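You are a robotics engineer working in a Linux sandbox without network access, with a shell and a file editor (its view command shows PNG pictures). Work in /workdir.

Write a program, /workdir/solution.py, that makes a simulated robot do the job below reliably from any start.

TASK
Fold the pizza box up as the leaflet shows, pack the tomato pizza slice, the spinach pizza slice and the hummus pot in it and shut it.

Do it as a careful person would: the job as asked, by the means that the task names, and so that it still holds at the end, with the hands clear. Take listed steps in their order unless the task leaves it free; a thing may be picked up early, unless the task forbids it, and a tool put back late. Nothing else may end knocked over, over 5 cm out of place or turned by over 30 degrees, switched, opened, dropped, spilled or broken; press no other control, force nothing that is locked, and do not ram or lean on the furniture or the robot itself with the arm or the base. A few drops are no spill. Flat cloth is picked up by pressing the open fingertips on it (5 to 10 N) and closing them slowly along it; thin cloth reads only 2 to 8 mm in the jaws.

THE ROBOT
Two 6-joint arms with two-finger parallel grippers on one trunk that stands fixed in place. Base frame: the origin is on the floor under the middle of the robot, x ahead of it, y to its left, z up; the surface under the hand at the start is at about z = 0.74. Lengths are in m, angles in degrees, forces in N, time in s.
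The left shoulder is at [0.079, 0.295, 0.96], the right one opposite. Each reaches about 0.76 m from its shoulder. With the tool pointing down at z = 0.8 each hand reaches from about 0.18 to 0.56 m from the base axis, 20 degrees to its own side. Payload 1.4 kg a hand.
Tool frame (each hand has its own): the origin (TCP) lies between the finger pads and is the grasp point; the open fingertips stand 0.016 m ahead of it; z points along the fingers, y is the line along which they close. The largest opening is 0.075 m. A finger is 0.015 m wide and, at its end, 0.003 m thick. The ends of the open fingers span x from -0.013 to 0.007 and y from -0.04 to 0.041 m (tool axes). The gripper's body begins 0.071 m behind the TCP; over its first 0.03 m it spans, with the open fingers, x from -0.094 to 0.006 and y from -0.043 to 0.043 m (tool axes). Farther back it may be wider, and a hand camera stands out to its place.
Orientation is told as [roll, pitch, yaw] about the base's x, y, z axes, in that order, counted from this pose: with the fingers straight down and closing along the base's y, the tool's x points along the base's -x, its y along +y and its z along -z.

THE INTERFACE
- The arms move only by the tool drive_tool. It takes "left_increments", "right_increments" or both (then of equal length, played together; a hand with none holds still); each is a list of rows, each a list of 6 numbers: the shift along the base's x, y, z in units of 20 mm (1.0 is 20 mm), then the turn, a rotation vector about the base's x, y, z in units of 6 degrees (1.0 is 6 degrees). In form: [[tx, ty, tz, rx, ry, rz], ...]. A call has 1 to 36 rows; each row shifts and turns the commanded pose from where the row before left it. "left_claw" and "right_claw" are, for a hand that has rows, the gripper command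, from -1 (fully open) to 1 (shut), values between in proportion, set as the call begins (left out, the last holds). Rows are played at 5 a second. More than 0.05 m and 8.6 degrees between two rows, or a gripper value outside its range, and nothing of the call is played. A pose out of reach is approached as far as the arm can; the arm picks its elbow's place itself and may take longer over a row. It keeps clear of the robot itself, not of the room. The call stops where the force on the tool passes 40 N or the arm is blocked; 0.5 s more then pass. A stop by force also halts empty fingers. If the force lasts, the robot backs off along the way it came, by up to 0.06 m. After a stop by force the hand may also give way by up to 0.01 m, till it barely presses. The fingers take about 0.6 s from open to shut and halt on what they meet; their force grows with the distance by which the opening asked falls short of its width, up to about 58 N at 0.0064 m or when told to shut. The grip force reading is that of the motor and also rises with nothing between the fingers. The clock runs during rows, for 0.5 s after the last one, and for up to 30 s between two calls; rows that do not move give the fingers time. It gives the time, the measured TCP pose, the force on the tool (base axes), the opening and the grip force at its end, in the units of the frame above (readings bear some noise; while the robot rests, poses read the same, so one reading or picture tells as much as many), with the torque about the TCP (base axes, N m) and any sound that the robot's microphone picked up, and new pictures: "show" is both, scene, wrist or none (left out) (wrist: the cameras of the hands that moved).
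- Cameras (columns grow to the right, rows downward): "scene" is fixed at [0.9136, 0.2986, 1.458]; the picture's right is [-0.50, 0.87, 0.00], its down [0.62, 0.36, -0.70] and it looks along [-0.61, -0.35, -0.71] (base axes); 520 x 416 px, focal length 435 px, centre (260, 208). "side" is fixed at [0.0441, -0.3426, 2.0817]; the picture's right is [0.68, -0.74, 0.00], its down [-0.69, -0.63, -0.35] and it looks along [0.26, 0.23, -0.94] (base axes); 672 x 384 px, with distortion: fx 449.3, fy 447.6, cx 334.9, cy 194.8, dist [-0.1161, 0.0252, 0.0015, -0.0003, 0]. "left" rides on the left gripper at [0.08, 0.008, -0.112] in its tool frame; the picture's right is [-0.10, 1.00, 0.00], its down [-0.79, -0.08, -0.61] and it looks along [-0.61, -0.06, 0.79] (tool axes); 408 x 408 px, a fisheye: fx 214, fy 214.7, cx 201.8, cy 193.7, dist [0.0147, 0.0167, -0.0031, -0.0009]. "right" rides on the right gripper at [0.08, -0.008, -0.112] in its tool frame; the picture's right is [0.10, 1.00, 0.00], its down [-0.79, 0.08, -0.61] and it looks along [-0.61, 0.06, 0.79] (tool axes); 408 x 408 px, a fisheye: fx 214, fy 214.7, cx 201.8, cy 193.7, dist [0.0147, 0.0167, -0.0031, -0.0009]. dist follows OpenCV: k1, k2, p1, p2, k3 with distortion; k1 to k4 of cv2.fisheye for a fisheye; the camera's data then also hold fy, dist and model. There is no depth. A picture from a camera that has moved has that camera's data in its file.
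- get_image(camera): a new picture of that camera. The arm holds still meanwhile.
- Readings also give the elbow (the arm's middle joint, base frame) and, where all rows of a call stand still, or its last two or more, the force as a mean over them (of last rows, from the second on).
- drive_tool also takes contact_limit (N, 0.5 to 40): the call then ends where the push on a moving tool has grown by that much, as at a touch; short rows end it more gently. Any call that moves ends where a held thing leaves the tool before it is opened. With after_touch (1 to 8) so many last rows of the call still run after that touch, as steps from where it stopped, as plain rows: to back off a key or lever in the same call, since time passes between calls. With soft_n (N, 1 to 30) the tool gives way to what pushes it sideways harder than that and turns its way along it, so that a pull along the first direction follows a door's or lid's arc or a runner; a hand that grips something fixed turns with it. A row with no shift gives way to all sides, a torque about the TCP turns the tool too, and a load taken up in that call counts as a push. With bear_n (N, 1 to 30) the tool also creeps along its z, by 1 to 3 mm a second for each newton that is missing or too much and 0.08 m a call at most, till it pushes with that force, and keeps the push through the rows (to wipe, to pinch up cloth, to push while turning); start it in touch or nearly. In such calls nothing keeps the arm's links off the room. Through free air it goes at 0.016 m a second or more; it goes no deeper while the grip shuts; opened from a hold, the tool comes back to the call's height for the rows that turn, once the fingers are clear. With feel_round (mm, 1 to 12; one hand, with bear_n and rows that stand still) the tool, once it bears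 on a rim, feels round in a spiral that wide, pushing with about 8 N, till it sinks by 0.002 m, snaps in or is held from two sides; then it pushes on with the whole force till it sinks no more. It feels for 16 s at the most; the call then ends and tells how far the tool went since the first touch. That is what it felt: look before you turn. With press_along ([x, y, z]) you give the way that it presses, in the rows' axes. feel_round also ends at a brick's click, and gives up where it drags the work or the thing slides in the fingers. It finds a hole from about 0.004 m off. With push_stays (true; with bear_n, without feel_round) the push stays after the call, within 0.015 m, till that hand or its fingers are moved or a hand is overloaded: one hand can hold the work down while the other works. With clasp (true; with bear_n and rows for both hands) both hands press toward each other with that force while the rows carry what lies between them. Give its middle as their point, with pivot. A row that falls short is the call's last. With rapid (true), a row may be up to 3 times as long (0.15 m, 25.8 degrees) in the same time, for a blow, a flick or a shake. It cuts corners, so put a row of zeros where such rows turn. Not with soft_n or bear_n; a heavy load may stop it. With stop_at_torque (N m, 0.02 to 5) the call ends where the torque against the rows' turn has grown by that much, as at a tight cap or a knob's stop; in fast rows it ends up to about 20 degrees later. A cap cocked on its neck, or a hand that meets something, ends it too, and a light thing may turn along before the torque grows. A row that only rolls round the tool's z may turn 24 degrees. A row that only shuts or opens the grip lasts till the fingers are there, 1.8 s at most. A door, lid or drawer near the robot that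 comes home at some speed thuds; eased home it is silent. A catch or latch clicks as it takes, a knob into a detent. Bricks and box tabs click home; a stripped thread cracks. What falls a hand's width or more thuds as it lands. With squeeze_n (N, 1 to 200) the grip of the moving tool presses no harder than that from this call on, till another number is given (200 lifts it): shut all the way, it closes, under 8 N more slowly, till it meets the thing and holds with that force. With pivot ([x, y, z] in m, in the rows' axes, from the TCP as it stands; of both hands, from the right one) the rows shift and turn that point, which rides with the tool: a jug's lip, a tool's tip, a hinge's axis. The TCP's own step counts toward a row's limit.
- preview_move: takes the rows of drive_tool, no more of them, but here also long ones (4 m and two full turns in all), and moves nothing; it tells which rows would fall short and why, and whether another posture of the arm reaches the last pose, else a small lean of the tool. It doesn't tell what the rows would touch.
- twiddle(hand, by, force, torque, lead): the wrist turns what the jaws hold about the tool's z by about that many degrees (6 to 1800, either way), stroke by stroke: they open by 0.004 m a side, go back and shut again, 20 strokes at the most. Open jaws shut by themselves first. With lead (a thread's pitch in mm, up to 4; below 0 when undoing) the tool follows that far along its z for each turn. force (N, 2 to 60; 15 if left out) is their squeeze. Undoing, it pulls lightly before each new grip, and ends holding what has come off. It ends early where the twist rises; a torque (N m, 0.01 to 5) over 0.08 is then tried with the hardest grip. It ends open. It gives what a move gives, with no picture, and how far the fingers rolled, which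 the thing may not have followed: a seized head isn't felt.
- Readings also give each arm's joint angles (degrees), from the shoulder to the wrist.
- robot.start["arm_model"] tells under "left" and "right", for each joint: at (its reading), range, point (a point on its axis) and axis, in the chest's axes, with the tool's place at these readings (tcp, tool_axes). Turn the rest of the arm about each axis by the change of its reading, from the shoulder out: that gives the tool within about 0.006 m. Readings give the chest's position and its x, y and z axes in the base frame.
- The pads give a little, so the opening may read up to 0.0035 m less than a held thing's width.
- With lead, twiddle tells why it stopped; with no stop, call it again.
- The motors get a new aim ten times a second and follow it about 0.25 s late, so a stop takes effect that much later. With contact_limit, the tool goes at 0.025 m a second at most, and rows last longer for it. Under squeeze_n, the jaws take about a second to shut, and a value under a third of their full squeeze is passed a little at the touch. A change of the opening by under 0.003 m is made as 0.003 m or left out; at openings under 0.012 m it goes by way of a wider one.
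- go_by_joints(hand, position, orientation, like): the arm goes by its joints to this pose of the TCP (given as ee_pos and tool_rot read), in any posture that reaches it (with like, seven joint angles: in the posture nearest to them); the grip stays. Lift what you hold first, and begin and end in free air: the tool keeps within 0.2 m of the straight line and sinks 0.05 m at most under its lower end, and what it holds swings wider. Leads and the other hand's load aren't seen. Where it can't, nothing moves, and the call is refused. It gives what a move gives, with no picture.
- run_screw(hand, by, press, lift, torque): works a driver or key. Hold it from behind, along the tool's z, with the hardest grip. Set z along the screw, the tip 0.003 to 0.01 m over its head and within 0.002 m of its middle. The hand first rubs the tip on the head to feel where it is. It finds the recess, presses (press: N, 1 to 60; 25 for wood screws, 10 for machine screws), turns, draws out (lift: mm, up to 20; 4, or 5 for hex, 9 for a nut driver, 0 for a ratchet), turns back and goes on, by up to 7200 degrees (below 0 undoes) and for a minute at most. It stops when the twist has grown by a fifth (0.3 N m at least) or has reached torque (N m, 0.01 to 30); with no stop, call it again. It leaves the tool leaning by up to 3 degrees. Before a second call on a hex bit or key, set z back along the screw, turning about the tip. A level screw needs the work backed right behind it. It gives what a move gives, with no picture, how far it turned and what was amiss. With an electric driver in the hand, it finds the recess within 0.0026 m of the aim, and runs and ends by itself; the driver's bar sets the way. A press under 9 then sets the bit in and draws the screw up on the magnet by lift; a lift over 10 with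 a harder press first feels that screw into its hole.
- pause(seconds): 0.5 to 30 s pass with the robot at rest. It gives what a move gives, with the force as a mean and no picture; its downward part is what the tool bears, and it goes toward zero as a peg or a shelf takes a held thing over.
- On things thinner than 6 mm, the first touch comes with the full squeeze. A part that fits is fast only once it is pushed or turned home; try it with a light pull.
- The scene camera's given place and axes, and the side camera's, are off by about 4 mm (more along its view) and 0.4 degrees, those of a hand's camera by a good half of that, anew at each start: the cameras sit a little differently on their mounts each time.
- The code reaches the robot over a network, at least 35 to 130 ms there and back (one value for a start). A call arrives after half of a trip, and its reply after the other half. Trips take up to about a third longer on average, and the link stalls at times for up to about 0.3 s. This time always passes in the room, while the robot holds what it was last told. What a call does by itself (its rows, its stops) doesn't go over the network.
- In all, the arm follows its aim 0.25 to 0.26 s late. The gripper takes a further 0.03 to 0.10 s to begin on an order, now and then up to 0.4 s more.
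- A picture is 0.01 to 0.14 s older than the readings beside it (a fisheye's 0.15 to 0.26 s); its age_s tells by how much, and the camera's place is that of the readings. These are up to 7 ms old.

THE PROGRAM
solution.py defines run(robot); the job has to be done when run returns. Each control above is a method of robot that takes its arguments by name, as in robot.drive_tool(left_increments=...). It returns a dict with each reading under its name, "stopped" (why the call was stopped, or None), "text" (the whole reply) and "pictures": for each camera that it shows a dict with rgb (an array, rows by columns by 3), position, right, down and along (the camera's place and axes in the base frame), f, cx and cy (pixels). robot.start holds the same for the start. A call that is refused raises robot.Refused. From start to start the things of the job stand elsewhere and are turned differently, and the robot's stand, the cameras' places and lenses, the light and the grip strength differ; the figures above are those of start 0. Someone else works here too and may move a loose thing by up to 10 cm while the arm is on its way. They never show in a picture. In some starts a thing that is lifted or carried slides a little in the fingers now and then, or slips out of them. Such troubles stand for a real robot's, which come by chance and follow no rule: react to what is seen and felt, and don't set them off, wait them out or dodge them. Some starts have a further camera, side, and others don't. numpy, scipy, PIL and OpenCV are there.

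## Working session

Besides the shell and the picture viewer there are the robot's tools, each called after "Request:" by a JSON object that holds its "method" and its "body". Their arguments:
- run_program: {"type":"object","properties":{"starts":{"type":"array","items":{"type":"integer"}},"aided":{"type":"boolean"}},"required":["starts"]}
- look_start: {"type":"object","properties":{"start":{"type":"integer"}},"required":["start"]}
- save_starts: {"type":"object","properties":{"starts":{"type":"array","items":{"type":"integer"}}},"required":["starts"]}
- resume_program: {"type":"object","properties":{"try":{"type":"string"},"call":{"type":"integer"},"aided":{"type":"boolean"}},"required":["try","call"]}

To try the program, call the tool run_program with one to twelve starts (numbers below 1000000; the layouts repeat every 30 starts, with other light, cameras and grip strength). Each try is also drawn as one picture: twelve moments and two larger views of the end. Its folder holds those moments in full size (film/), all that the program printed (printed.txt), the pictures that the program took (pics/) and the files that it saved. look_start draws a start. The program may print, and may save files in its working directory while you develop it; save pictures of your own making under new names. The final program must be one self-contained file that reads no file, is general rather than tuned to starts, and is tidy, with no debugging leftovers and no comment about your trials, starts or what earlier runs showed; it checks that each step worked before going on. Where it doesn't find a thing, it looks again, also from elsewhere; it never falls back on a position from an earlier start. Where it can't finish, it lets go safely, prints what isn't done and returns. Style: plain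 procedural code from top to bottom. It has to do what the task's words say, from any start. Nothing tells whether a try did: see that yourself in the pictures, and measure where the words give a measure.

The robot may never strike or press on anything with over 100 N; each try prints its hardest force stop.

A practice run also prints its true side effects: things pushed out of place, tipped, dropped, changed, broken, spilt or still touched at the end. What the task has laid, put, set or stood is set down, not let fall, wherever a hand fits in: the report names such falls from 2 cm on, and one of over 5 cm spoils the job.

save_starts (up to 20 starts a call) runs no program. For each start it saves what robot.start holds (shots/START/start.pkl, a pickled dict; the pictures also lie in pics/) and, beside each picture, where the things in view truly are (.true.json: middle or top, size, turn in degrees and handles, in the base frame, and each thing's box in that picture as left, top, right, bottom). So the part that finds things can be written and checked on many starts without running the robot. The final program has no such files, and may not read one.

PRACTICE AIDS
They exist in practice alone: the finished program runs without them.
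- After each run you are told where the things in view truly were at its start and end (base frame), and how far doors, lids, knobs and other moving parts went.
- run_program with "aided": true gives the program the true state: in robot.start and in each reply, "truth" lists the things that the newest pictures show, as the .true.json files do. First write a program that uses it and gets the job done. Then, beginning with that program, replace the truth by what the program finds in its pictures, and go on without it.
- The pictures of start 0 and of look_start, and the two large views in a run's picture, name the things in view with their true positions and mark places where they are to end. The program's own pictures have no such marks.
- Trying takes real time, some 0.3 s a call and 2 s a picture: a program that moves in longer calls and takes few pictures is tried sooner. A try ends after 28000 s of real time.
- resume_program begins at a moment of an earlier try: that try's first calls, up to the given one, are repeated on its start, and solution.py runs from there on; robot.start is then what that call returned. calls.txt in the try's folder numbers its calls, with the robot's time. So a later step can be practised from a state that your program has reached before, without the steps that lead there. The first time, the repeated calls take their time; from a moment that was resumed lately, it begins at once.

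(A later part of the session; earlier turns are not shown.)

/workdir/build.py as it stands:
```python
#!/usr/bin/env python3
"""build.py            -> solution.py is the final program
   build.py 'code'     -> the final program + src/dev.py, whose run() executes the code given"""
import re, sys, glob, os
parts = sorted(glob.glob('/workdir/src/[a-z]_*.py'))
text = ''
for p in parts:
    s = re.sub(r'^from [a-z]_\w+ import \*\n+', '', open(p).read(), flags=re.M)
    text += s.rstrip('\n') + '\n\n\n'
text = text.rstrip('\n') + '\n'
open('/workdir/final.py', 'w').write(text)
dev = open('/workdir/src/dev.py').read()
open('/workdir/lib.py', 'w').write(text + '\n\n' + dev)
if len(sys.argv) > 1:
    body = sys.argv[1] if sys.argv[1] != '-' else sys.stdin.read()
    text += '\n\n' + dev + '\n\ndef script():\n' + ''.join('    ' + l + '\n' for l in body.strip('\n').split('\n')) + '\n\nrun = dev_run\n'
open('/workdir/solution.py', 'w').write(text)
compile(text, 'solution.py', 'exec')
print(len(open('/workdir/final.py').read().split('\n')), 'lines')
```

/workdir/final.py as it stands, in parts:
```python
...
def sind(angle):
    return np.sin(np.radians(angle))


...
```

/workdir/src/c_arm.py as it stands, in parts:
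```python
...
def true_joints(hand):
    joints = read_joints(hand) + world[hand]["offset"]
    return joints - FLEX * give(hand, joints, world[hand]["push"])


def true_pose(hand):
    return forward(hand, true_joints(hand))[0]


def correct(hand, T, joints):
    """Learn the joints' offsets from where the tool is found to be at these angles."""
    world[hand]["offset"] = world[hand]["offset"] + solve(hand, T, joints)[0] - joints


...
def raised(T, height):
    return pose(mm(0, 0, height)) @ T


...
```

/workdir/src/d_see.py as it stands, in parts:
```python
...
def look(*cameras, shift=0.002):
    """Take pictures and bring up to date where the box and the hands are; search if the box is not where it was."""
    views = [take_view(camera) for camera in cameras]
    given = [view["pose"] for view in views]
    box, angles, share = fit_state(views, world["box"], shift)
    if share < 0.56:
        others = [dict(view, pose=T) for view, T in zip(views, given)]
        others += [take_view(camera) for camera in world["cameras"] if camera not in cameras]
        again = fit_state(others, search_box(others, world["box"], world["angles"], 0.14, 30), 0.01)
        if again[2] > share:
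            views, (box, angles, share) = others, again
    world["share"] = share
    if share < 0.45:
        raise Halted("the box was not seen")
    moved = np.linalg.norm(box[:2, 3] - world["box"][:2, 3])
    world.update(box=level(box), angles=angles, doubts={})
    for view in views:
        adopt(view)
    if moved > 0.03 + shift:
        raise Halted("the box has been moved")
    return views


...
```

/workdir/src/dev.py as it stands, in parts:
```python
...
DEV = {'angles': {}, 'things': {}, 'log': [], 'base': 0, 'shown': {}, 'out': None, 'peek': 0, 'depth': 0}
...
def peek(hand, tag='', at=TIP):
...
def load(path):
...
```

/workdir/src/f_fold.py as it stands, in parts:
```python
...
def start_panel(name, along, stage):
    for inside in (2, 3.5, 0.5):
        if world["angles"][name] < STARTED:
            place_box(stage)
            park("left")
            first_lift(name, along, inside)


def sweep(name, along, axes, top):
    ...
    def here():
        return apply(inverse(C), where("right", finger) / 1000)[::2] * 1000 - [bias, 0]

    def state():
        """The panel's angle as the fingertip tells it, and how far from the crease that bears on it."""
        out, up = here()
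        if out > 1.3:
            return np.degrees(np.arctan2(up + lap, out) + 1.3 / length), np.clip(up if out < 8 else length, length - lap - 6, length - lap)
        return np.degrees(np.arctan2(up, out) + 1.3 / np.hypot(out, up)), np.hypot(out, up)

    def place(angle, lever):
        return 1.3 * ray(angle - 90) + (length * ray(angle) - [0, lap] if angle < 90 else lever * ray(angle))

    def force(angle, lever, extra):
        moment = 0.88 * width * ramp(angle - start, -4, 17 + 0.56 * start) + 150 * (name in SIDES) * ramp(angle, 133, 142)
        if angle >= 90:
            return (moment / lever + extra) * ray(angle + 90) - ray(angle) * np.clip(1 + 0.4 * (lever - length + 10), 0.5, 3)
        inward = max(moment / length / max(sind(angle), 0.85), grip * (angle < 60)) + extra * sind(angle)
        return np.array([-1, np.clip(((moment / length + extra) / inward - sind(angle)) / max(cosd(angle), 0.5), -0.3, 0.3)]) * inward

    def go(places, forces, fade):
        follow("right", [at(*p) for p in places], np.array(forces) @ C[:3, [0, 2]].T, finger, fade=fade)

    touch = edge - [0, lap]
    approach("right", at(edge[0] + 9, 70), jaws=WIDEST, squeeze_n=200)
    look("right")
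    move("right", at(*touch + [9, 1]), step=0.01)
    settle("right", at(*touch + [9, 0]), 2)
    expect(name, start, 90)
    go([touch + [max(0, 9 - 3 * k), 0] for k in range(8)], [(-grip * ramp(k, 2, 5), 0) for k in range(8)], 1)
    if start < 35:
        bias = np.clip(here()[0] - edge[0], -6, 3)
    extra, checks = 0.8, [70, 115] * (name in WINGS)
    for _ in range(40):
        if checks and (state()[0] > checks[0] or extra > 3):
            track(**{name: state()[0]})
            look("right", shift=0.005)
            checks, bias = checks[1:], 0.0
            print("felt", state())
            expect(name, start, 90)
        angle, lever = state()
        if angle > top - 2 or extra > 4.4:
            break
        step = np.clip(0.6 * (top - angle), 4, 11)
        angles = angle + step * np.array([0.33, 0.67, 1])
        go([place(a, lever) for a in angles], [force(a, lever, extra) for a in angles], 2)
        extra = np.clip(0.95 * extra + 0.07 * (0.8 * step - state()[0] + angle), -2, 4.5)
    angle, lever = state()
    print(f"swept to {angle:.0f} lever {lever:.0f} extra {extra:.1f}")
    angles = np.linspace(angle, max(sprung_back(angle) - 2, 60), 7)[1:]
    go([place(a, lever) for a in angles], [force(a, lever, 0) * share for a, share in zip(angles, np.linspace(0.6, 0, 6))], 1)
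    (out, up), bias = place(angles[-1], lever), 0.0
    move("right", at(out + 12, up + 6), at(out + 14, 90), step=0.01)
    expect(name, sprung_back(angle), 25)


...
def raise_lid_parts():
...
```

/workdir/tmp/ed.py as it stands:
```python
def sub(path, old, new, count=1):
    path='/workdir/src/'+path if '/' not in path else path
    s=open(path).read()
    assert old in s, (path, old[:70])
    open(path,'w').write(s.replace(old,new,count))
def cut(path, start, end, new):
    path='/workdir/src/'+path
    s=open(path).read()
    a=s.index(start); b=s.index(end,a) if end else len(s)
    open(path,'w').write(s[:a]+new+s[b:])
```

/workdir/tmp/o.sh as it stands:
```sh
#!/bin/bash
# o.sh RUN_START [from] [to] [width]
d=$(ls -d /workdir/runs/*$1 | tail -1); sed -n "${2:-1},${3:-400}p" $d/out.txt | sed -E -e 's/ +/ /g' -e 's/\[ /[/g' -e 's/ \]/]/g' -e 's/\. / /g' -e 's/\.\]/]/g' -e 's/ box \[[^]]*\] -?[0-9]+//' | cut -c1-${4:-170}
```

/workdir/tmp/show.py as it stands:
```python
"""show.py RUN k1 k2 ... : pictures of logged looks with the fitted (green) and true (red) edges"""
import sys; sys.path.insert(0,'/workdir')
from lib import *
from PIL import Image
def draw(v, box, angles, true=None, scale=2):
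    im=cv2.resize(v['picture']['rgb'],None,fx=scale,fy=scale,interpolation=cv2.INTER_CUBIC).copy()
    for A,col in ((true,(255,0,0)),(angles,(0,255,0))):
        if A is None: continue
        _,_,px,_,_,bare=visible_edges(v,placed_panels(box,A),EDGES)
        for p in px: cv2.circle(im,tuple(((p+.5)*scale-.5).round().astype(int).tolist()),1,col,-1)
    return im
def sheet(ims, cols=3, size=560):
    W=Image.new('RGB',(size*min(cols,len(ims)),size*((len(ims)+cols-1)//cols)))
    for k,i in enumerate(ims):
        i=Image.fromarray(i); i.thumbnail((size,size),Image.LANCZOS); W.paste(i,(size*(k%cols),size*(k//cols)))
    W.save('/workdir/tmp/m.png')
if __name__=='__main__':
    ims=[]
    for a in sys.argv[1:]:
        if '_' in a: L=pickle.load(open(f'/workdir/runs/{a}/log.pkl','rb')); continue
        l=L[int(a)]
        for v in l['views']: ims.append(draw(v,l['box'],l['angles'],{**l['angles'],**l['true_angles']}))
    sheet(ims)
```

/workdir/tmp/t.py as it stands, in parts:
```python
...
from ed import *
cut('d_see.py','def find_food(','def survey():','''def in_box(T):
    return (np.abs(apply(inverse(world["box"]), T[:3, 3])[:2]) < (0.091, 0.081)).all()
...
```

```bash
cd /workdir && grep -h -A8 "> sweep flap" runs/100_start*/out.txt runs/087_start*/out.txt | grep -E "swept" | tr '\n' ';'; echo; grep -h -B2 "> sweep flap" runs/100_start*/out.txt | grep -o "flap: [0-9/]*" | tr '\n' ' '; echo; grep -h -A1 "> press_down left 0 -58" runs/100_start*/out.txt | grep -o "{.*" | tr '\n' ' '; echo; grep -h -A7 "> sweep .* side" runs/100_start*/out.txt | grep -E "swept" | tr '\n' ';'; python3 tmp/show.py 100_start9 53 54 56
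```

```text
  swept to 99 lever 32 extra -0.8;  swept to 104 lever 30 extra -0.5;  swept to 98 lever 30 extra -0.5;  swept to 106 lever 26 extra -0.9;  swept to 119 lever 26 extra -1.3;  swept to 107 lever 29 extra 0.0;  swept to 20 lever 31 extra 4.4;  swept to 30 lever 30 extra 4.4;  swept to 14 lever 30 extra 4.5;

{flap: 16}  {flap: 15}  {flap: 15} OFF {nbe: 89/83} {flap: 16}  {fw: 16}  {flap: 15}  {flap: 51/60} {fw: 22} OFF {fw: 17/22} {flap: 12}  {flap: 15}  {nbe: 87/83} 
  swept to 155 lever 36 extra 2.2;  swept to 154 lever 36 extra 1.6;  swept to 154 lever 36 extra 1.6;  swept to 154 lever 40 extra 1.7;  swept to 153 lever 35 extra 1.6;  swept to 154 lever 36 extra 1.8;  swept to 154 lever 36 extra 2.1;  swept to 153 lever 33 extra 1.5;  swept to 154 lever 39 extra 2.5;  swept to 153 lever 40 extra 2.3;  swept to 154 lever 39 extra 2.3;  swept to 154 lever 34 extra 2.2;  swept to 153 lever 36 extra 0.3;  swept to 158 lever 32 extra 1.3;Traceback (most recent call last):
  File "/workdir/tmp/show.py", line 22, in <module>
    for v in l['views']: ims.append(draw(v,l['box'],l['angles'],{**l['angles'],**l['true_angles']}))
                                    ~~~~^^^^^^^^^^^^^^^^^^^^^^^^^^^^^^^^^^^^^^^^^^^^^^^^^^^^^^^^^^^
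  File "/workdir/tmp/show.py", line 9, in draw
    _,_,px,_,_,bare=visible_edges(v,placed_panels(box,A),EDGES)
                    ~~~~~~~~~~~~~^^^^^^^^^^^^^^^^^^^^^^^^^^^^^^
  File "/workdir/lib.py", line 255, in visible_edges
    bare &= behind[:, 0] > view["table"] + 0.004
                           ~~~~^^^^^^^^^
KeyError: 'table'
```

View /workdir/tmp/m.png

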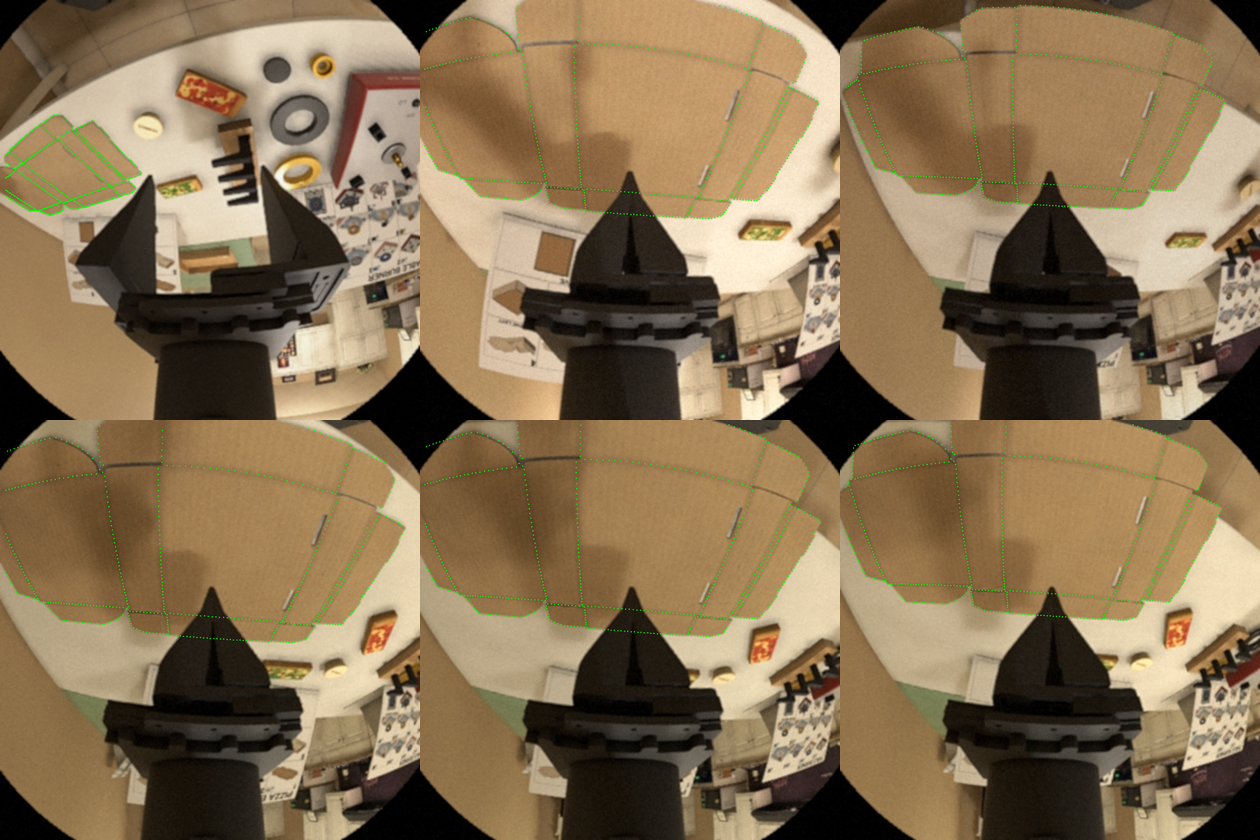

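```bash
cd /workdir && cat > tmp/e1.py <<'EOF'
import sys; sys.path.insert(0,'/workdir/tmp')
from ed import *
sub('f_fold.py','for inside in (2, 3.5, 0.5):','for inside in (5, 7.5, 3):')
sub('f_fold.py','''        go([place(a, lever) for a in angles], [force(a, lever, extra) for a in angles], 2)
''','''        go([place(a, lever) for a in angles], [force(a, lever, extra) for a in angles], 2)
        DEV['peek'] and peek("right", f"felt {state()[0]:.0f} here {here()} extra {extra:.1f}", finger)
''')
sub('d_see.py','if share < 0.45:','if share < 0.4:')
EOF
python3 tmp/e1.py; sed -i "s/visible_edges(v,placed/visible_edges(dict({'table':0},**v),placed/" tmp/show.py
./build.py - <<'EOF'
load('100_start9/06_raise_lid_parts')
DEV['peek']=1
raise_lid_parts()
EOF
```

```text
2183 lines
```

Request:
{"method": "resume_program", "body": {"try": "100_start9", "call": 605, "aided": true}}

```text
start 9: the program ran to its end; ended at 1176 s after 57 calls; force stops 0; side effects: none; picture: runs/101_start9/film.png
truly, at the start (base frame, m): pizza box middle [0.452, -0.178, 0.741], turned 169.0 degrees; tomato pizza slice middle [0.363, 0.098, 0.748], turned 111.0 degrees; pizza box inside top [0.451, -0.18, 0.743], turned 169.0 degrees; spinach pizza slice middle [0.496, 0.054, 0.748], turned -104.0 degrees; hummus pot middle [0.601, 0.039, 0.75], turned -9.0 degrees; pan support middle [0.459, 0.144, 0.781], turned 90.0 degrees; small enamel disc middle [0.348, 0.24, 0.747], turned -90.0 degrees; pan support middle [0.503, 0.144, 0.781], turned 90.0 degrees; pizza box right front ear middle [0.359, -0.05, 0.741], turned to -0.0 degrees (shut 90.0, open 0.0); pizza box right back ear middle [0.317, -0.259, 0.741], turned to 0.0 degrees (shut 90.0, open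 0.0); pizza box right side middle [0.338, -0.155, 0.741], turned to 0.0 degrees (shut 90.0, open 0.0); pizza box back wall middle [0.431, -0.283, 0.741], turned to -0.0 degrees (shut 90.0, open 0.0); pan support middle [0.547, 0.144, 0.781], turned 90.0 degrees; pizza box inner wall middle [0.484, -0.02, 0.741], turned to 0.0 degrees (shut 90.0, open 0.0); drying block middle [0.525, 0.158, 0.752], turned -90.0 degrees; pizza box right lid wing middle [0.306, -0.364, 0.741], turned to 0.0 degrees (shut 90.0, open 0.0)
truly, at the end (base frame, m): pizza box middle [0.379, -0.056, 0.741], turned -177.0 degrees; tomato pizza slice middle [0.363, 0.098, 0.748], turned 111.0 degrees; pizza box inside top [0.379, -0.057, 0.743], turned -177.0 degrees; spinach pizza slice middle [0.496, 0.054, 0.748], turned -104.0 degrees; hummus pot middle [0.601, 0.039, 0.75], turned -9.0 degrees; pizza box lid flap middle [0.395, -0.344, 0.761], turned to 75.5 degrees (shut 90.0, open 0.0); pizza box left back ear middle [0.448, -0.134, 0.766], turned to 81.6 degrees (shut 90.0, open 0.0); pizza box right back ear middle [0.319, -0.141, 0.766], turned to 82.6 degrees (shut 90.0, open 0.0); pizza box lid middle [0.391, -0.263, 0.742], turned to -0.1 degrees (shut 90.0, open 0.0); pizza box back wall middle [0.385, -0.162, 0.742], turned to 0.1 degrees (shut 90.0, open 0.0); pizza box right lid wing middle [0.304, -0.271, 0.76], turned to 91.6 degrees (shut 90.0, open 0.0); pizza box left lid wing middle [0.477, -0.261, 0.76], turned to 93.0 degrees (shut 90.0, open 0.0); pizza box left side middle [0.47, -0.051, 0.766], turned to 90.0 degrees (shut 90.0, open 0.0); pizza box right side middle [0.287, -0.061, 0.766], turned to 89.8 degrees (shut 90.0, open 0.0); pizza box wall top middle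 [0.374, 0.023, 0.791], turned to 81.8 degrees (shut 90.0, open 0.0); pizza box inner wall middle [0.375, 0.019, 0.767], turned to 97.3 degrees (shut 90.0, open 0.0)
truly, parts that move: pizza box right front ear turns from 90 (shut) to 0 (open) degrees: -0 at the start, -22.4 to 158.8 on the way, 89.6 at the end; pizza box right back ear turns from 90 (shut) to 0 (open) degrees: 0 at the start, -22.4 to 159.7 on the way, 82.6 at the end; pizza box right side turns from 90 (shut) to 0 (open) degrees: 0 at the start, 0 to 144.4 on the way, 89.8 at the end; pizza box back wall turns from 90 (shut) to 0 (open) degrees: -0 at the start, -0.9 to 2.1 on the way, 0.1 at the end; pizza box inner wall turns from 90 (shut) to 0 (open) degrees: 0 at the start, 0 to 109.5 on the way, 97.3 at the end; pizza box right lid wing turns from 90 (shut) to 0 (open) degrees: 0 at the start, 0 to 172 on the way, 91.6 at the end; pizza box lid turns from 90 (shut) to 0 (open) degrees: 0 at the start, -0.2 to 2.9 on the way, -0.1 at the end; pizza box wall top turns from 90 (shut) to 0 (open) degrees: -0 at the start, -4.2 to 97.7 on the way, 81.8 at the end
```

```bash
cd /workdir && tmp/o.sh 101_start9 1 60 150
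```

```text
> raise_lid_parts 
 > press_down left 0 -58 26
 look#0 left 0.78 corr [3 2 1] err [12 9] 0.9 
 > sweep flap 0 100
 look#1 right 0.88 corr [-1 2 2] err [11 8] 0.5 
 (box [379 -56] 3) felt 9 here [35.3 -5.7] extra 0.8 r at [-2.7 -320.1 -4.4] F [0 4.1 0.2] w 75.0/0 
 felt 10 here [35 -5.4] extra 1.2 r at [-2.4 -319.9 -4.1] F [0 4.2 0.7] w 75.0/1 
 felt 11 here [34.9 -4.6] extra 1.8 r at [-2.9 -319.7 -3.3] F [-0 4.4 1.2] w 75.0/0 
 felt 11 here [34.8 -4.6] extra 2.2 r at [-2.8 -319.7 -3.3] F [-0 4.6 1.4] w 75.0/0 
 felt 12 here [34.8 -3.7] extra 2.7 r at [-2.6 -319.6 -2.4] F [0 4.8 1.4] w 75.0/0 {flap: 19}
 felt 14 here [34.3 -2.9] extra 3.1 r at [-2.7 -319.2 -1.6] F [-0 5 1.5] w 75.0/0 
 felt 18 here [33.5 -0.6] extra 3.4 r at [-2.7 -318.4 0.7] F [-0 5.3 1.6] w 75.0/0 {flap: 23}
 felt 19 here [33.2 -0.1] extra 3.6 r at [-2.6 -318.1 1.2] F [0 5.5 1.7] w 75.0/1 
 felt 21 here [32.6 1.2] extra 4.0 r at [-2.5 -317.4 2.5] F [0 5.8 1.7] w 75.0/0 {flap: 26}
 felt 27 here [31.3 4.2] extra 4.2 r at [-2.4 -316.2 5.5] F [-0 6.1 1.8] w 75.0/0 {flap: 30}
 felt 32 here [29.9 7] extra 4.3 r at [-2.2 -314.8 8.3] F [0 6.4 1.9] w 75.0/0 {flap: 33}
 felt 40 here [27.1 10.8] extra 4.3 r at [-2.5 -312 12.1] F [-0 7.1 2.1] w 75.0/0 {flap: 39}
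 felt 52 here [21.7 15.6] extra 4.1 r at [-2.7 -306.6 16.9] F [-0 7.4 2.2] w 75.0/0 {flap: 50}
 felt 65 here [15.2 19.2] extra 3.7 r at [-2.6 -300.1 20.5] F [0 7.3 1.6] w 75.0/0 {flap: 62}
 felt 94 here [-0.2 22.7] extra 3.2 r at [-2.2 -284.7 24] F [-0 6.8 0.4] w 75.0/0 {flap: 83}
 felt 149 here [-21.1 14] extra 1.7 r at [-2.6 -263.7 15.3] F [-0 7.9 -1.6] w 75.0/0 {flap: 134}
 swept to 149 lever 25 extra -2.0
 look#2 right 0.91 corr [-2 -1 -1] err [10 9] 0.3 {flap: 76} 
saved 01_raise_lid_parts at call 662 t 1176.1
end: call 662 t 1176.1 real 47 s cpu 2 s
```

```bash
cd /workdir && cat > tmp/e1.py <<'EOF'
import sys; sys.path.insert(0,'/workdir/tmp')
from ed import *
sub('f_fold.py','grip * (angle < 60)) + extra * sind(angle)','grip * (angle < 60)) + extra * max(sind(angle), 0.65)')
sub('f_fold.py','''        bias = np.clip(here()[0] - edge[0], -6, 3)
''','''        correct("right", raised(true_pose("right"), max(0, -here()[1])), true_joints("right"))
        bias = np.clip(here()[0] - edge[0], -6, 3)
''')
EOF
python3 tmp/e1.py
./build.py - <<'EOF'
load('100_start9/06_raise_lid_parts')
DEV['peek']=1
raise_lid_parts()
EOF
n=$(grep -n "> pack_next" runs/100_start18/out.txt | head -1 | cut -d: -f1); tmp/o.sh 100_start18 $n 400 170 | grep -v "look#" | head -90
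```

```text
2184 lines
> pack_next 
 > fetch tomato pizza slice
 grip 20.4 [355.3 231] -113 0
 > pick tomato pizza slice 0
 touch -0.0 after 1
 (box [382 -50] 3) high -0.0 off [1.9 2.7] l at [-13.6 280.4 1] F [0 0 -1.5] w 65.7/0 
 shut l at [-14 280.9 1.5] F [0 0 0] w 42.8/2 
 > put tomato pizza slice 0
 in hand [20.6 1.5] 0.69 was 1.9 to [-27 -37]
 touch 0.4 after 1
 (box [376 -51] 3) set 0.4 l at [-46.2 -36.9 4] F [0 0 -1.5] w 42.2/2 
 t [-37.1 -35.6] -90
 touch 0.4 after 1
 shut l at [-47.1 -36.4 5.1] F [0 0 0] w 39.1/7 {back: 38}
 touch 0.5 after 1
 set 0.5 l at [-39.2 -36.3 4.1] F [0 0 -1.5] w 39.1/6 
 t [-30.6 -33.4] -90
saved 08_pack_next at call 737 t 1308.0
> pack_next 
 > fetch hummus pot
 grip 10.8 [642.5 123.5] -15 31
 > pick hummus pot 31
 touch -2.5 after 1
 high -2.5 off [10.6 0.1] l at [267.1 155.6 2.3] F [0 0 -1.5] w 70.1/0 
 touch 0.0 after 1
 high 0.0 off [-16.4 -0.3] l at [277.3 151.8 2.3] F [0 0 -1.5] w 70.1/0 
 grip 18.6 [628.2 135.6] -15 31
 > pick hummus pot 31
 touch -0.2 after 1
 high -0.2 off [11.1 -0.7] l at [266.9 156.6 2.3] F [0 0 -1.5] w 69.8/0 
 touch 0.1 after 1
 high 0.1 off [-20.7 2.3] l at [278.2 151.6 2.3] F [0 0 -1.5] w 70.1/0 
 grip 14.2 [625.5 139.1] -15 27
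 > pick hummus pot 27
 touch -0.2 after 1
 high -0.2 off [-1.7 -0.8] l at [268.6 154.2 1.8] F [0 0 -1.5] w 70.1/0 
 shut l at [276.3 151.9 17.9] F [0 0 0] w 50.5/8 
 > put hummus pot 27
 in hand [-19.1 0.8] 0.54 was -1.7 to [53 -4]
 (box [381 -54] 2) set 16.3 l at [75.5 -3.6 20.9] F [0 0 0] w 50.5/8 
 (box [386 -54] 1) set 16.0 l at [80.8 -5.5 20.6] F [0 0 0] w 50.5/8 
 (box [391 -55] 0) set 15.8 l at [85.1 -3.3 20.4] F [0 0 0] w 50.5/8 {back: 36}
 (box [396 -55] -1) set 15.5 l at [90.5 -4.8 20.1] F [0 0 0] w 50.5/8 
 (box [400 -56] -2) set 15.1 l at [95.1 -5.2 19.6] F [0 0 0] w 50.5/8 
 set 16.8 l at [283.6 149.5 35] F [0 0 0] w 50.5/8 
 food#19 hummus 2.00 err [2 7]
 t [-26 -29.8] -93
saved 09_pack_next at call 842 t 1482.8
> pack_next 
 > fetch tomato pizza slice
 grip 1.7 [362.4 -78.7] 1 7
 > pick tomato pizza slice 7
 food#21 tomato 0.84 err [-16 10] -177
 food#22 tomato 0.81 err [-15 8] -177
 touch 3.4 after 1
 food#23 tomato 0.71 err [-18 10] -177
 high 3.4 off [-4.8 0.4] l at [-31.9 -30.4 3.7] F [0 0 -1.5] w 66.0/0 
 shut l at [-31.2 -30.7 5] F [0 0 0] w 42.8/3 
 > put tomato pizza slice 7
 in hand [4.1 4.4] 0.54 was -4.8 to [-27 -37]
 touch 6.3 after 1
 set 6.3 l at [-29.6 -37.6 10] F [0 0 -1.5] w 37.5/7 
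 food#24 tomato 0.73 err [-14 8] -175
 t [-31.2 -35.6] 91
saved 10_pack_next at call 870 t 1527.7
> pack_next 
 > fetch hummus pot
 grip -93.0 [661.2 116.7] 90 23
 > draw_in hummus pot
 above left along 0 way [-20 0.9 0] tip [642.8 113.4 776] true [0.659, 0.11, 0.75] l at [264.4 147 40.7] F [0 0 0] w 0.0/45 
 touch -1.3 after 1
 down tip [642.7 113 759.7] l at [264.2 146.7 24.3] F [0 0 -3] w 0.0/44 
 dragged tip [619.3 114.8 761.3] true [0.636, 0.116, 0.75] l at [241 149.7 26] F [-1.5 0.2 -3] w 0.0/44 
 grip 23.7 [621.9 119.2] -15 31
 > pick hummus pot 31
 touch 3.0 after 1
 high 3.0 off [-16 -0.9] l at [242.9 161.6 2.3] F [0 0 -1.5] w 70.1/0 
 touch -0.2 after 1
 high -0.2 off [4.5 -0] l at [228.2 166.2 2.3] F [0 0 -1.5] w 70.1/0 
 shut l at [227.9 165.6 2.9] F [0 0 0] w 47.1/6 
 > put hummus pot 31
 in hand [15.2 2.1] 0.76 was 4.5 to [53 -4]
 touch 5.0 after 1
 set 5.0 l at [43.6 -5.4 9.9] F [0 0 -1.5] w 46.8/4 
 food#31 tomato 0.74 err [-13 8] -176
 t [-32.7 -34.1] 90
 h [63.2 1] 15
 touch 2.1 after 1
 shut l at [46.9 -5.7 8.2] F [0 0 0] w 46.5/4 
 set 15.1 l at [34 -4.1 20] F [0 0 0] w 46.5/3 
```

Request:
{"method": "resume_program", "body": {"try": "100_start9", "call": 605, "aided": true}}

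```text
start 9: the program ran to its end; ended at 1173 s after 53 calls; force stops 0; side effects: none; picture: runs/102_start9/film.png
truly, at the start (base frame, m): pizza box middle [0.452, -0.178, 0.741], turned 169.0 degrees; tomato pizza slice middle [0.363, 0.098, 0.748], turned 111.0 degrees; pizza box inside top [0.451, -0.18, 0.743], turned 169.0 degrees; spinach pizza slice middle [0.496, 0.054, 0.748], turned -104.0 degrees; hummus pot middle [0.601, 0.039, 0.75], turned -9.0 degrees; pan support middle [0.459, 0.144, 0.781], turned 90.0 degrees; small enamel disc middle [0.348, 0.24, 0.747], turned -90.0 degrees; pan support middle [0.503, 0.144, 0.781], turned 90.0 degrees; pizza box right front ear middle [0.359, -0.05, 0.741], turned to -0.0 degrees (shut 90.0, open 0.0); pizza box right back ear middle [0.317, -0.259, 0.741], turned to 0.0 degrees (shut 90.0, open 0.0); pizza box right side middle [0.338, -0.155, 0.741], turned to 0.0 degrees (shut 90.0, open 0.0); pizza box back wall middle [0.431, -0.283, 0.741], turned to -0.0 degrees (shut 90.0, open 0.0); pan support middle [0.547, 0.144, 0.781], turned 90.0 degrees; pizza box inner wall middle [0.484, -0.02, 0.741], turned to 0.0 degrees (shut 90.0, open 0.0); drying block middle [0.525, 0.158, 0.752], turned -90.0 degrees; pizza box right lid wing middle [0.306, -0.364, 0.741], turned to 0.0 degrees (shut 90.0, open 0.0)
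truly, at the end (base frame, m): pizza box middle [0.379, -0.056, 0.741], turned -177.0 degrees; tomato pizza slice middle [0.363, 0.098, 0.748], turned 111.0 degrees; pizza box inside top [0.379, -0.057, 0.743], turned -177.0 degrees; spinach pizza slice middle [0.496, 0.054, 0.748], turned -104.0 degrees; hummus pot middle [0.601, 0.039, 0.75], turned -9.0 degrees; pizza box lid flap middle [0.396, -0.35, 0.758], turned to 55.0 degrees (shut 90.0, open 0.0); pizza box left back ear middle [0.448, -0.134, 0.766], turned to 81.6 degrees (shut 90.0, open 0.0); pizza box right back ear middle [0.319, -0.141, 0.766], turned to 82.6 degrees (shut 90.0, open 0.0); pizza box back wall middle [0.385, -0.162, 0.742], turned to 0.2 degrees (shut 90.0, open 0.0); pizza box lid middle [0.391, -0.263, 0.742], turned to -0.2 degrees (shut 90.0, open 0.0); pizza box left lid wing middle [0.477, -0.261, 0.76], turned to 93.0 degrees (shut 90.0, open 0.0); pizza box right lid wing middle [0.304, -0.271, 0.76], turned to 91.6 degrees (shut 90.0, open 0.0); pizza box left side middle [0.47, -0.05, 0.766], turned to 90.0 degrees (shut 90.0, open 0.0); pizza box right side middle [0.287, -0.061, 0.766], turned to 89.8 degrees (shut 90.0, open 0.0); pizza box wall top middle [0.374, 0.023, 0.791], turned to 81.8 degrees (shut 90.0, open 0.0); pizza box inner wall middle [0.374, 0.019, 0.767], turned to 97.3 degrees (shut 90.0, open 0.0)
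truly, parts that move: pizza box right front ear turns from 90 (shut) to 0 (open) degrees: -0 at the start, -0 to -0 on the way, -0 at the end; pizza box right back ear turns from 90 (shut) to 0 (open) degrees: 0 at the start, 0 to 82.7 on the way, 82.6 at the end; pizza box right side turns from 90 (shut) to 0 (open) degrees: 0 at the start, 0 to 89.9 on the way, 89.8 at the end; pizza box back wall turns from 90 (shut) to 0 (open) degrees: -0 at the start, -0 to 0.5 on the way, 0.2 at the end; pizza box inner wall turns from 90 (shut) to 0 (open) degrees: 0 at the start, 0 to 97.3 on the way, 97.3 at the end; pizza box right lid wing turns from 90 (shut) to 0 (open) degrees: 0 at the start, 0 to 91.6 on the way, 91.6 at the end; pizza box lid flap turns from 90 (shut) to 0 (open) degrees: 17.1 at the start, 17 to 105.6 on the way, 55 at the end; pizza box left back ear turns from 90 (shut) to 0 (open) degrees: 81.7 at the start, 81.6 to 81.7 on the way, 81.6 at the end
```

```bash
cd /workdir && n=$(grep -n "> pack_next" runs/100_start18/out.txt | head -1 | cut -d: -f1); tmp/o.sh 100_start18 $n 500 170 | grep -v "look#" | tail -n +91; cat tmp/fe.py; sed -n '/^FOOD_SIZE/,$p' src/b_track.py | head -5; sed -n '/^TOMATO/,$p' src/b_track.py
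```

```text
 touch 4.2 after 1
 set 4.2 l at [41.3 -9 9.2] F [0 0 -1.5] w 46.5/4 
 food#33 tomato 0.80 err [-15 8] -175
 t [-39.7 -33.1] 91
 h [55.1 -4] 15
saved 11_pack_next at call 928 t 1636.4
> pack_next 
 > fetch spinach pizza slice
 grip -93.0 [753.6 161.5] -21 0
 > draw_in spinach pizza slice
 above left along 0 way [-89.7 -7.6 0] tip [746.6 173.6 774.4] true [0.751, 0.155, 0.748] l at [359.5 200.8 34.4] F [0 0 0] w 0.0/44 
 touch -1.2 after 1
 down tip [745.1 174 754.8] l at [357.9 201.3 14.8] F [0 0 -3] w 0.0/44 
 dragged tip [690.4 166.8 755.4] true [0.741, 0.157, 0.747] l at [303 196.9 15.5] F [-1.5 -0.1 -3] w 0.0/45 
 grip -93.0 [728.5 171.7] -16 0
 > draw_in spinach pizza slice
 above left along 0 way [-59.6 -7.1 0] tip [739.8 166.6 802.9] true [0.741, 0.157, 0.748] l at [358.2 199.9 68.4] F [0 0 0] w 0.0/45 
 touch 45.2 after 1
 down tip [736.2 166 801.4] l at [354.6 199.5 66.9] F [0 0 -3] w 0.0/45 
 dragged tip [677.1 155.6 788.3] true [0.741, 0.157, 0.748] l at [295.2 191.9 53.7] F [-1.5 -0.1 -3] w 0.0/44 
 grip -93.0 [729.3 167.5] -18 0
 > draw_in spinach pizza slice
 above left along 0 way [-89.5 -9.6 0] tip [742 163.9 803.7] true [0.741, 0.157, 0.748] l at [360.2 197 69.2] F [0 0 0] w 0.0/45 
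 touch -1.3 after 2
 down tip [737.8 164.3 754.8] l at [356.2 197.7 20.2] F [0 0 -3] w 0.0/45 
 dragged tip [675.3 157.3 743.3] true [0.741, 0.157, 0.748] l at [293.7 193.8 8.5] F [-1.5 -0.1 -3] w 0.0/44 
 grip -93.0 [731.5 166.2] -19 0
 > draw_in spinach pizza slice
 above left along 0 way [-77.2 -46.2 0] tip [740 158 801] true [0.741, 0.157, 0.748] l at [358 191.4 66.5] F [0 0 0] w 0.0/45 
 touch -1.5 after 2
 down tip [740 162.8 754.7] l at [358.2 196.2 20.2] F [0 0 -3] w 0.0/45 
 dragged tip [686.9 136.7 743.7] true [0.741, 0.157, 0.748] l at [304.1 172.7 9] F [-1.3 -0.7 -3] w 0.0/44 
 grip -93.0 [732.1 165.7] -18 0
 > draw_in spinach pizza slice
 above left along -18 way [-77.3 -46.1 0] tip [718.7 168.1 800.2] true [0.741, 0.157, 0.748] l at [337.3 202.4 65.7] F [0 0 0] w 0.0/45 
 touch 45.9 after 1
 down tip [719.5 171 802.1] l at [338.3 205.3 67.5] F [0 0 -3] w 0.0/44 
 dragged tip [662.4 139.1 782.1] true [0.741, 0.157, 0.748] l at [279.8 176.2 47.4] F [-1.3 -0.7 -3] w 0.0/44 
 grip -93.0 [727 167.7] -18 0
 > draw_in spinach pizza slice
 above left along 0 way [-59.6 -6.5 0] tip [731.9 166.9 771.7] true [0.741, 0.157, 0.748] l at [350.5 200.6 37.1] F [0 0 0] w 0.0/44 
 touch -0.7 after 2
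 down tip [733.4 166.5 755.3] l at [352 200.1 20.7] F [0 0 -3] w 0.0/44 
 dragged tip [678.2 155.5 751.2] true [0.741, 0.157, 0.748] l at [296.3 191.9 16.6] F [-1.5 -0.1 -3] w 0.0/44 
 grip -93.0 [730.7 166.9] -19 0
 > draw_in spinach pizza slice
 above left along 0 way [-77.1 -46.4 0] tip [736.4 165.7 769.4] true [0.741, 0.157, 0.748] l at [355 199.2 34.8] F [0 0 0] w 0.0/45 
 touch -0.7 after 1
 down tip [737.7 164.7 755.4] l at [356.2 198.1 20.7] F [0 0 -3] w 0.0/45 
 dragged tip [685.7 134.8 750.7] true [0.741, 0.156, 0.748] l at [302.9 170.8 16] F [-1.3 -0.7 -3] w 0.0/44 
 grip -93.0 [729.3 166.7] -18 0
 > draw_in spinach pizza slice
 above left along 0 way [-89.5 -9.4 0] tip [736.9 162.6 771.6] true [0.741, 0.156, 0.748] l at [355.3 196.1 37] F [0 0 0] w 0.0/44 
 touch -0.1 after 1
 down tip [736.9 163.3 755.9] l at [355.3 196.7 21.3] F [0 0 -3] w 0.0/45 
 dragged tip [676.2 157.4 748.5] true [0.742, 0.156, 0.748] l at [294.5 193.8 13.7] F [-1.5 -0.1 -3] w 0.0/44 
 food#51 spinac 1.75 err [1 7] 0
 food#52 tomato 0.77 err [-12 6] -176
 t [-36.1 -33.7] 90
 h [58.9 -4] 15
saved 12_pack_next at call 1037 t 1872.3
> pack_next 
 > fetch spinach pizza slice
 grip -93.0 [743.3 163] -21 0
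 > draw_in spinach pizza slice
 above left along -18 way [-89.6 -8.1 0] tip [715.6 173.6 767.4] true [0.742, 0.156, 0.748] l at [335.4 209.5 32.7] F [0 0 0] w 0.0/42 
 touch -0.6 after 1
 down tip [715.5 173.7 755.4] l at [335.3 209.5 20.8] F [0 0 -3] w 0.0/42 
 dragged tip [661.5 168.3 754.2] true [0.742, 0.156, 0.748] l at [281 206.8 19.6] F [-1.5 -0.1 -3] w 0.0/42 
 grip -93.0 [733.5 168.7] -19 0
 > draw_in spinach pizza slice
 above left along -18 way [-76.9 -46.7 0] tip [716.7 174.1 770.2] true [0.742, 0.156, 0.748] l at [336.5 210 35.5] F [0 0 0] w 0.0/42 
 touch -0.5 after 2
 down tip [716.8 173.1 755.5] l at [336.5 208.9 20.9] F [0 0 -3] w 0.0/42 
 dragged tip [656.9 142.2 744.3] true [0.742, 0.156, 0.748] l at [275.4 181 9.4] F [-1.3 -0.7 -3] w 0.0/41 
 grip -93.0 [729.1 170] -19 0
 > draw_in spinach pizza slice
 above left along 0 way [-59.6 -6.8 0] tip [737.4 167.6 774.3] true [0.742, 0.156, 0.748] l at [356.8 202.4 39.7] F [0 0 0] w 0.0/42 
 touch -0.3 after 1
 down tip [738.1 166.4 755.8] l at [357.4 201.2 21.2] F [0 0 -3] w 0.0/42 
 dragged tip [678.7 158.3 752.4] true [0.742, 0.156, 0.748] l at [297.8 196.1 17.7] F [-1.5 -0.1 -3] w 0.0/41 
 grip -93.0 [734.5 168.2] -19 0
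 > draw_in spinach pizza slice
 above left along -18 way [-77 -46.6 0] tip [718.1 173.7 771.1] true [0.742, 0.156, 0.748] l at [337.9 209.5 36.4] F [0 0 0] w 0.0/42 
 touch -1.2 after 2
 down tip [719.9 173.5 754.9] l at [339.6 209.2 20.3] F [0 0 -3] w 0.0/41 
 dragged tip [661.8 142.5 746.2] true [0.742, 0.156, 0.748] l at [280.2 181.1 11.4] F [-1.3 -0.7 -3] w 0.0/42 
 grip -93.0 [730.1 170.5] -19 0
 > draw_in spinach pizza slice
 above left along 0 way [-59.6 -6.9 0] tip [734.7 166.8 769.5] true [0.742, 0.156, 0.748] l at [354.1 201.7 34.9] F [0 0 0] w 0.0/42 
 touch -1.4 after 2
 down tip [741.3 165.9 754.9] l at [360.5 200.5 20.4] F [0 0 -3] w 0.0/42 
 dragged tip [683.6 157.6 756] true [0.743, 0.156, 0.748] l at [302.4 195.1 21.5] F [-1.5 -0.1 -3] w 0.0/41 
 grip -93.0 [733.3 167.5] -18 0
 > draw_in spinach pizza slice
 above left along 0 way [-56.7 19.5 0] tip [734.6 176.5 770] true [0.743, 0.156, 0.748] l at [348.4 205.7 30] F [0 0 0] w 0.0/41 
 touch -1.8 after 2
 down tip [735.3 176 754.2] l at [349.1 205.2 14.2] F [0 0 -3] w 0.0/42 
 dragged tip [682.3 192.3 755.7] true [0.695, 0.169, 0.747] l at [297 224.1 15.8] F [-1.4 0.6 -3] w 0.0/42 
 grip -3.0 [682 187.2] -18 35
 > draw_in spinach pizza slice
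 above left along 18 way [-19.7 -3.7 0] tip [702.8 175.5 770.4] true [0.693, 0.17, 0.748] l at [323.4 211.9 35.1] F [0 0 0] w 0.0/42 
 touch -1.9 after 2
 down tip [705.2 173.1 754.2] l at [325.6 209.4 18.9] F [0 0 -3] w 0.0/42 
 dragged tip [675 167 756] true [0.668, 0.166, 0.747] l at [295.1 204.9 20.7] F [-1.5 -0.2 -3] w 0.0/42 
 grip 5.9 [660.1 173.6] -20 35
 > draw_in spinach pizza slice
 above left along 0 way [-19.8 -3.1 0] tip [659.4 175.6 771.6] true [0.668, 0.166, 0.748] l at [280.6 213.9 35.5] F [0 0 0] w 0.0/41 
 touch -2.0 after 1
 down tip [658.7 174.6 754] l at [279.8 212.9 18] F [0 0 -3] w 0.0/41 
 dragged tip [635.4 166.1 757.9] true [0.658, 0.163, 0.748] l at [255.9 205.5 22] F [-1.5 -0.2 -3] w 0.0/42 
 food#70 spinac 1.69 err [3 7] -1
 food#71 tomato 0.79 err [-15 5] -176
 t [-39.1 -33.4] 90
 h [59.6 -3.5] 15
saved 13_pack_next at call 1137 t 2087.0
NOT DONE pack
> clear_hands 
end: call 1141 t 2097.5 real 1349 s cpu 140 s
"""fe.py RUN... : redo logged near food fits with the present code"""
import sys; sys.path.insert(0,'/workdir')
from lib import *
import glob
for pat in sys.argv[1:]:
  for d in sorted(glob.glob(f'/workdir/runs/{pat}/food.pkl')):
    L=pickle.load(open(d,'rb')); out=[]
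    for k,l in enumerate(L[:30]):
        if l['near'] is None or len(l['views'])>1: continue
        T,s=search_food([fat(v) for v in l['views']], l['name'], l['near'], 0.024, 15)
        out.append(f"{l['name'][0]}{k}:{l['score']:.2f}>{s:.2f}")
    print(d.split('/')[-2],' '.join(out))
FOOD_SIZE = {TOMATO: mm(48, 104, 16), SPINACH: mm(48, 104, 16), POT: mm(52, 52, 21)}
RING = np.array([[cosd(a), sind(a), 0] for a in range(0, 360, 15)])


def ramp(value, low, high):
TOMATO, SPINACH, POT = "tomato pizza slice", "spinach pizza slice", "hummus pot"
FOOD_SIZE = {TOMATO: mm(48, 104, 16), SPINACH: mm(48, 104, 16), POT: mm(52, 52, 21)}
RING = np.array([[cosd(a), sind(a), 0] for a in range(0, 360, 15)])


def ramp(value, low, high):
    return np.clip((value - low) / (high - low), 0, 1)


def slice_scorer(view, name, gap):
    """Rates places by how well a rectangle of topping, of this slice's colour, and the bread under it end where they should."""
    red, yellow = view["shade"][..., 0] - view["shade"][..., 1], view["shade"][..., 1] - view["shade"][..., 2]
    sauce = ramp(red, 0.42, 0.58) * ramp(red - yellow, -0.15, 0.05) if name == TOMATO else ramp(-red, -0.04, 0.08) * ramp(yellow, 0.2, 0.35)
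    topping = np.maximum(sauce, ramp(-red, -0.24, -0.14) * ramp(yellow, 0.3, 0.42))
    rim = [(s * 21.5, y, 0, s, 0, 0) for s in (-1, 1) for y in np.linspace(-44, 32, 10)]
    rim = np.array(rim + [(x, y, 0, 0, s, 0) for s, y in ((-1, -50), (1, 39)) for x in np.linspace(-15, 15, 5)])
    within, beyond = (rim[:, :3] / 1000 + s * gap * rim[:, 3:] for s in (-1, 1))
    middle = np.array([(x, y, 0) for x in (-12, 0, 12) for y in np.linspace(-42, 32, 9)]) / 1000
    ends = [np.array([(x / 1000, s * y, z) for x in (-14, 0, 14) for s in (-1, 1)])
            for y, z in ((0.052 - gap, 0), (0.052 + gap, 0), (0.052 + gap, -0.016))]
    cheese = ramp(-red, -0.42, -0.28) * ramp(yellow, 0.3, 0.42)

    def score(places, R):
        def at(image, points):
            return seen_at(view, image, places + points @ R.T)
        border = (at(topping, within) * (1 - at(topping, beyond))).mean(1)
        colours = ramp(at(sauce, middle).mean(1), 0.03, 0.25) * ramp(at(cheese, middle).mean(1), -0.05, 0.08)
        on, *off = (at(view["brown"], points) for points in ends)
        return (0.72 * border + 0.28 * ramp(on - np.minimum(*off), 0.08, 0.28).mean(1)) * colours
    return score


def pot_scorer(view, name, gap):
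    """Rates places by how well an even cream disc, brighter or yellower than what is round it, with a word on it, shows there."""
    bright = view["shade"][..., :2].mean(2)
    red, yellow = view["shade"][..., 0] - view["shade"][..., 1], view["shade"][..., 1] - view["shade"][..., 2]
    cream = ramp(bright, -1.0, -0.7) * ramp(-red, -0.2, -0.14) * ramp(-yellow, -0.42, -0.33)
    cream *= np.maximum(ramp(yellow, 0.03, 0.11), 0.2 + 0.8 * ramp(bright, -0.05, 0.05))
    within, beyond, word = RING * (0.026 - gap), RING * (0.026 + gap), np.vstack([RING[::3] * 0.004, RING[::2] * 0.009])

    def score(places, R):
        def at(image, points):
            return seen_at(view, image, places + points @ R.T)
        lid = at(bright, within)
        step = lid - at(bright, beyond)
        rim = ramp(np.maximum(0, step) + 2 * np.maximum(0, at(yellow, within) - at(yellow, beyond)), 0.01, 0.18) * ramp(step, -0.26, -0.12)
        even = ramp(-np.median(np.abs(lid - at(bright, RING * 0.015)), 1), -0.11, -0.06)
        middle = at(bright, word).mean(1)
        darker = ramp(np.percentile(lid, 75, axis=1) - middle, -0.02, 0.04) * ramp(middle - np.median(lid, 1), -0.55, -0.35)
        return ((rim * at(cream, within)).mean(1) * even * (0.3 + 0.7 * darker)) ** 1.6
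    return score


def near_pot_scorer(view, name, gap):
    """Rates places near by how well the colour changes across the rims of the pot's lid and foot, in light or shade."""
    red, yellow = view["shade"][..., 0] - view["shade"][..., 1], view["shade"][..., 1] - view["shade"][..., 2]
    bright = view["shade"][..., :2].mean(2)
    colour, glare = np.dstack([yellow, 0.25 * bright]), ramp(bright, -0.1, 0.1)
    cream = np.maximum(glare, ramp(yellow, 0.0, 0.06)) * ramp(-yellow, -0.5, -0.4) * ramp(-red, -0.24, -0.18)

    def score(places, R):
        def at(image, points):
            return seen_at(view, image, places + points @ R.T)
        front = RING[RING @ R.T @ unit((view["pose"][:3, 3] - places.mean((0, 1))) * [1, 1, 0]) > 0.6]
        within, beyond = (np.vstack([RING * (0.026 + d), front * (0.02 + d) - [0, 0, 0.021]]) for d in (-gap, gap))
        rim = ramp(np.linalg.norm(at(colour, within) - at(colour, beyond), axis=2), 0.02, 0.12)
        even = ramp(-np.median(np.abs(at(yellow, within[:len(RING)]) - at(yellow, RING * 0.013)), 1), -0.09, -0.045)
        return (rim.mean(1) * even * at(cream, RING * 0.018).mean(1)) ** 1.7
    return score


def fit_lid(view, T):
    """The place of the pot's lid, close by: its size in the picture tells the distance better than the table does."""
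    shade = np.log(cv2.GaussianBlur(view["picture"]["rgb"].astype(np.float32), (0, 0), 0.7) + 10)
    colour = np.dstack([shade[..., 1] - shade[..., 2], 0.25 * shade[..., :2].mean(2)])
    rim, back = np.array([[cosd(a), sind(a), 0] for a in range(0, 360, 6)]) * 0.0255, inverse(view["pose"])
    prior, moved = np.eye(3) / 0.005 ** 2, np.zeros(3)
    for reach in (4, 3, 2, 2):
        point = apply(T, rim) + moved
        pixel, ahead = project(view["picture"], apply(back, np.stack([point, point + np.cross(T[:3, 2], rim @ T[:3, :3].T) / 50])))
        normal = (ahead - pixel)[:, ::-1] * [-1, 1] / np.linalg.norm(ahead - pixel, axis=1)[:, None]
        steps = np.arange(-reach - 1, reach + 1.01, 0.25)
        line = pixel[:, None] + steps[None, :, None] * normal[:, None]
        change = np.linalg.norm(sample(colour, line[:, 8:]) - sample(colour, line[:, :-8]), axis=2)
        error, J, step = steps[4:-4][change.argmax(1)], pixel_slopes(view["picture"], back, point, normal)[1], np.zeros(3)
        for _ in range(4):
            weight = 0.3 * (change.max(1) > 0.02) * sample(view["free"], line).min(1) / (0.25 + (error - J @ step) ** 2)
            step = np.linalg.solve(J.T @ (J * weight[:, None]) + prior, J.T @ (weight * error) - prior @ moved)
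        moved += step
    return pose(moved * [1, 1, 0]) @ T


def search_food(views, name, T, reach, spin):
    """The best place for a piece of food within a reach and a turn of this one, and how well it shows there (0 to 1 a view)."""
    distance = np.linalg.norm(views[0]["pose"][:3, 3] - T[:3, 3])

    def scorer(gap):
        rater = slice_scorer if name != POT else near_pot_scorer if reach < 0.05 and distance < 0.25 else pot_scorer
        scores = [rater(view, name, gap) for view in views]
        return lambda places, R: sum(score(places, R) for score in scores)

    def spins(most, step):
        return [0] if name == POT else np.arange(-most, most + 0.1, step)

    fine = scorer(0.004)
    rough = best_places(scorer(0.007), T, reach, 0.008, spins(spin, 15), 4)
    score, T = max((best_places(fine, T, 0.008, 0.002, spins(9, 3))[0] for _, T in rough), key=lambda p: p[0])
    T = best_places(scorer(0.002), T, 0.003, 0.00075, spins(3, 1))[0][1]
    return fit_lid(views[0], T) if name == POT and reach < 0.05 and distance < 0.15 else T, score
```

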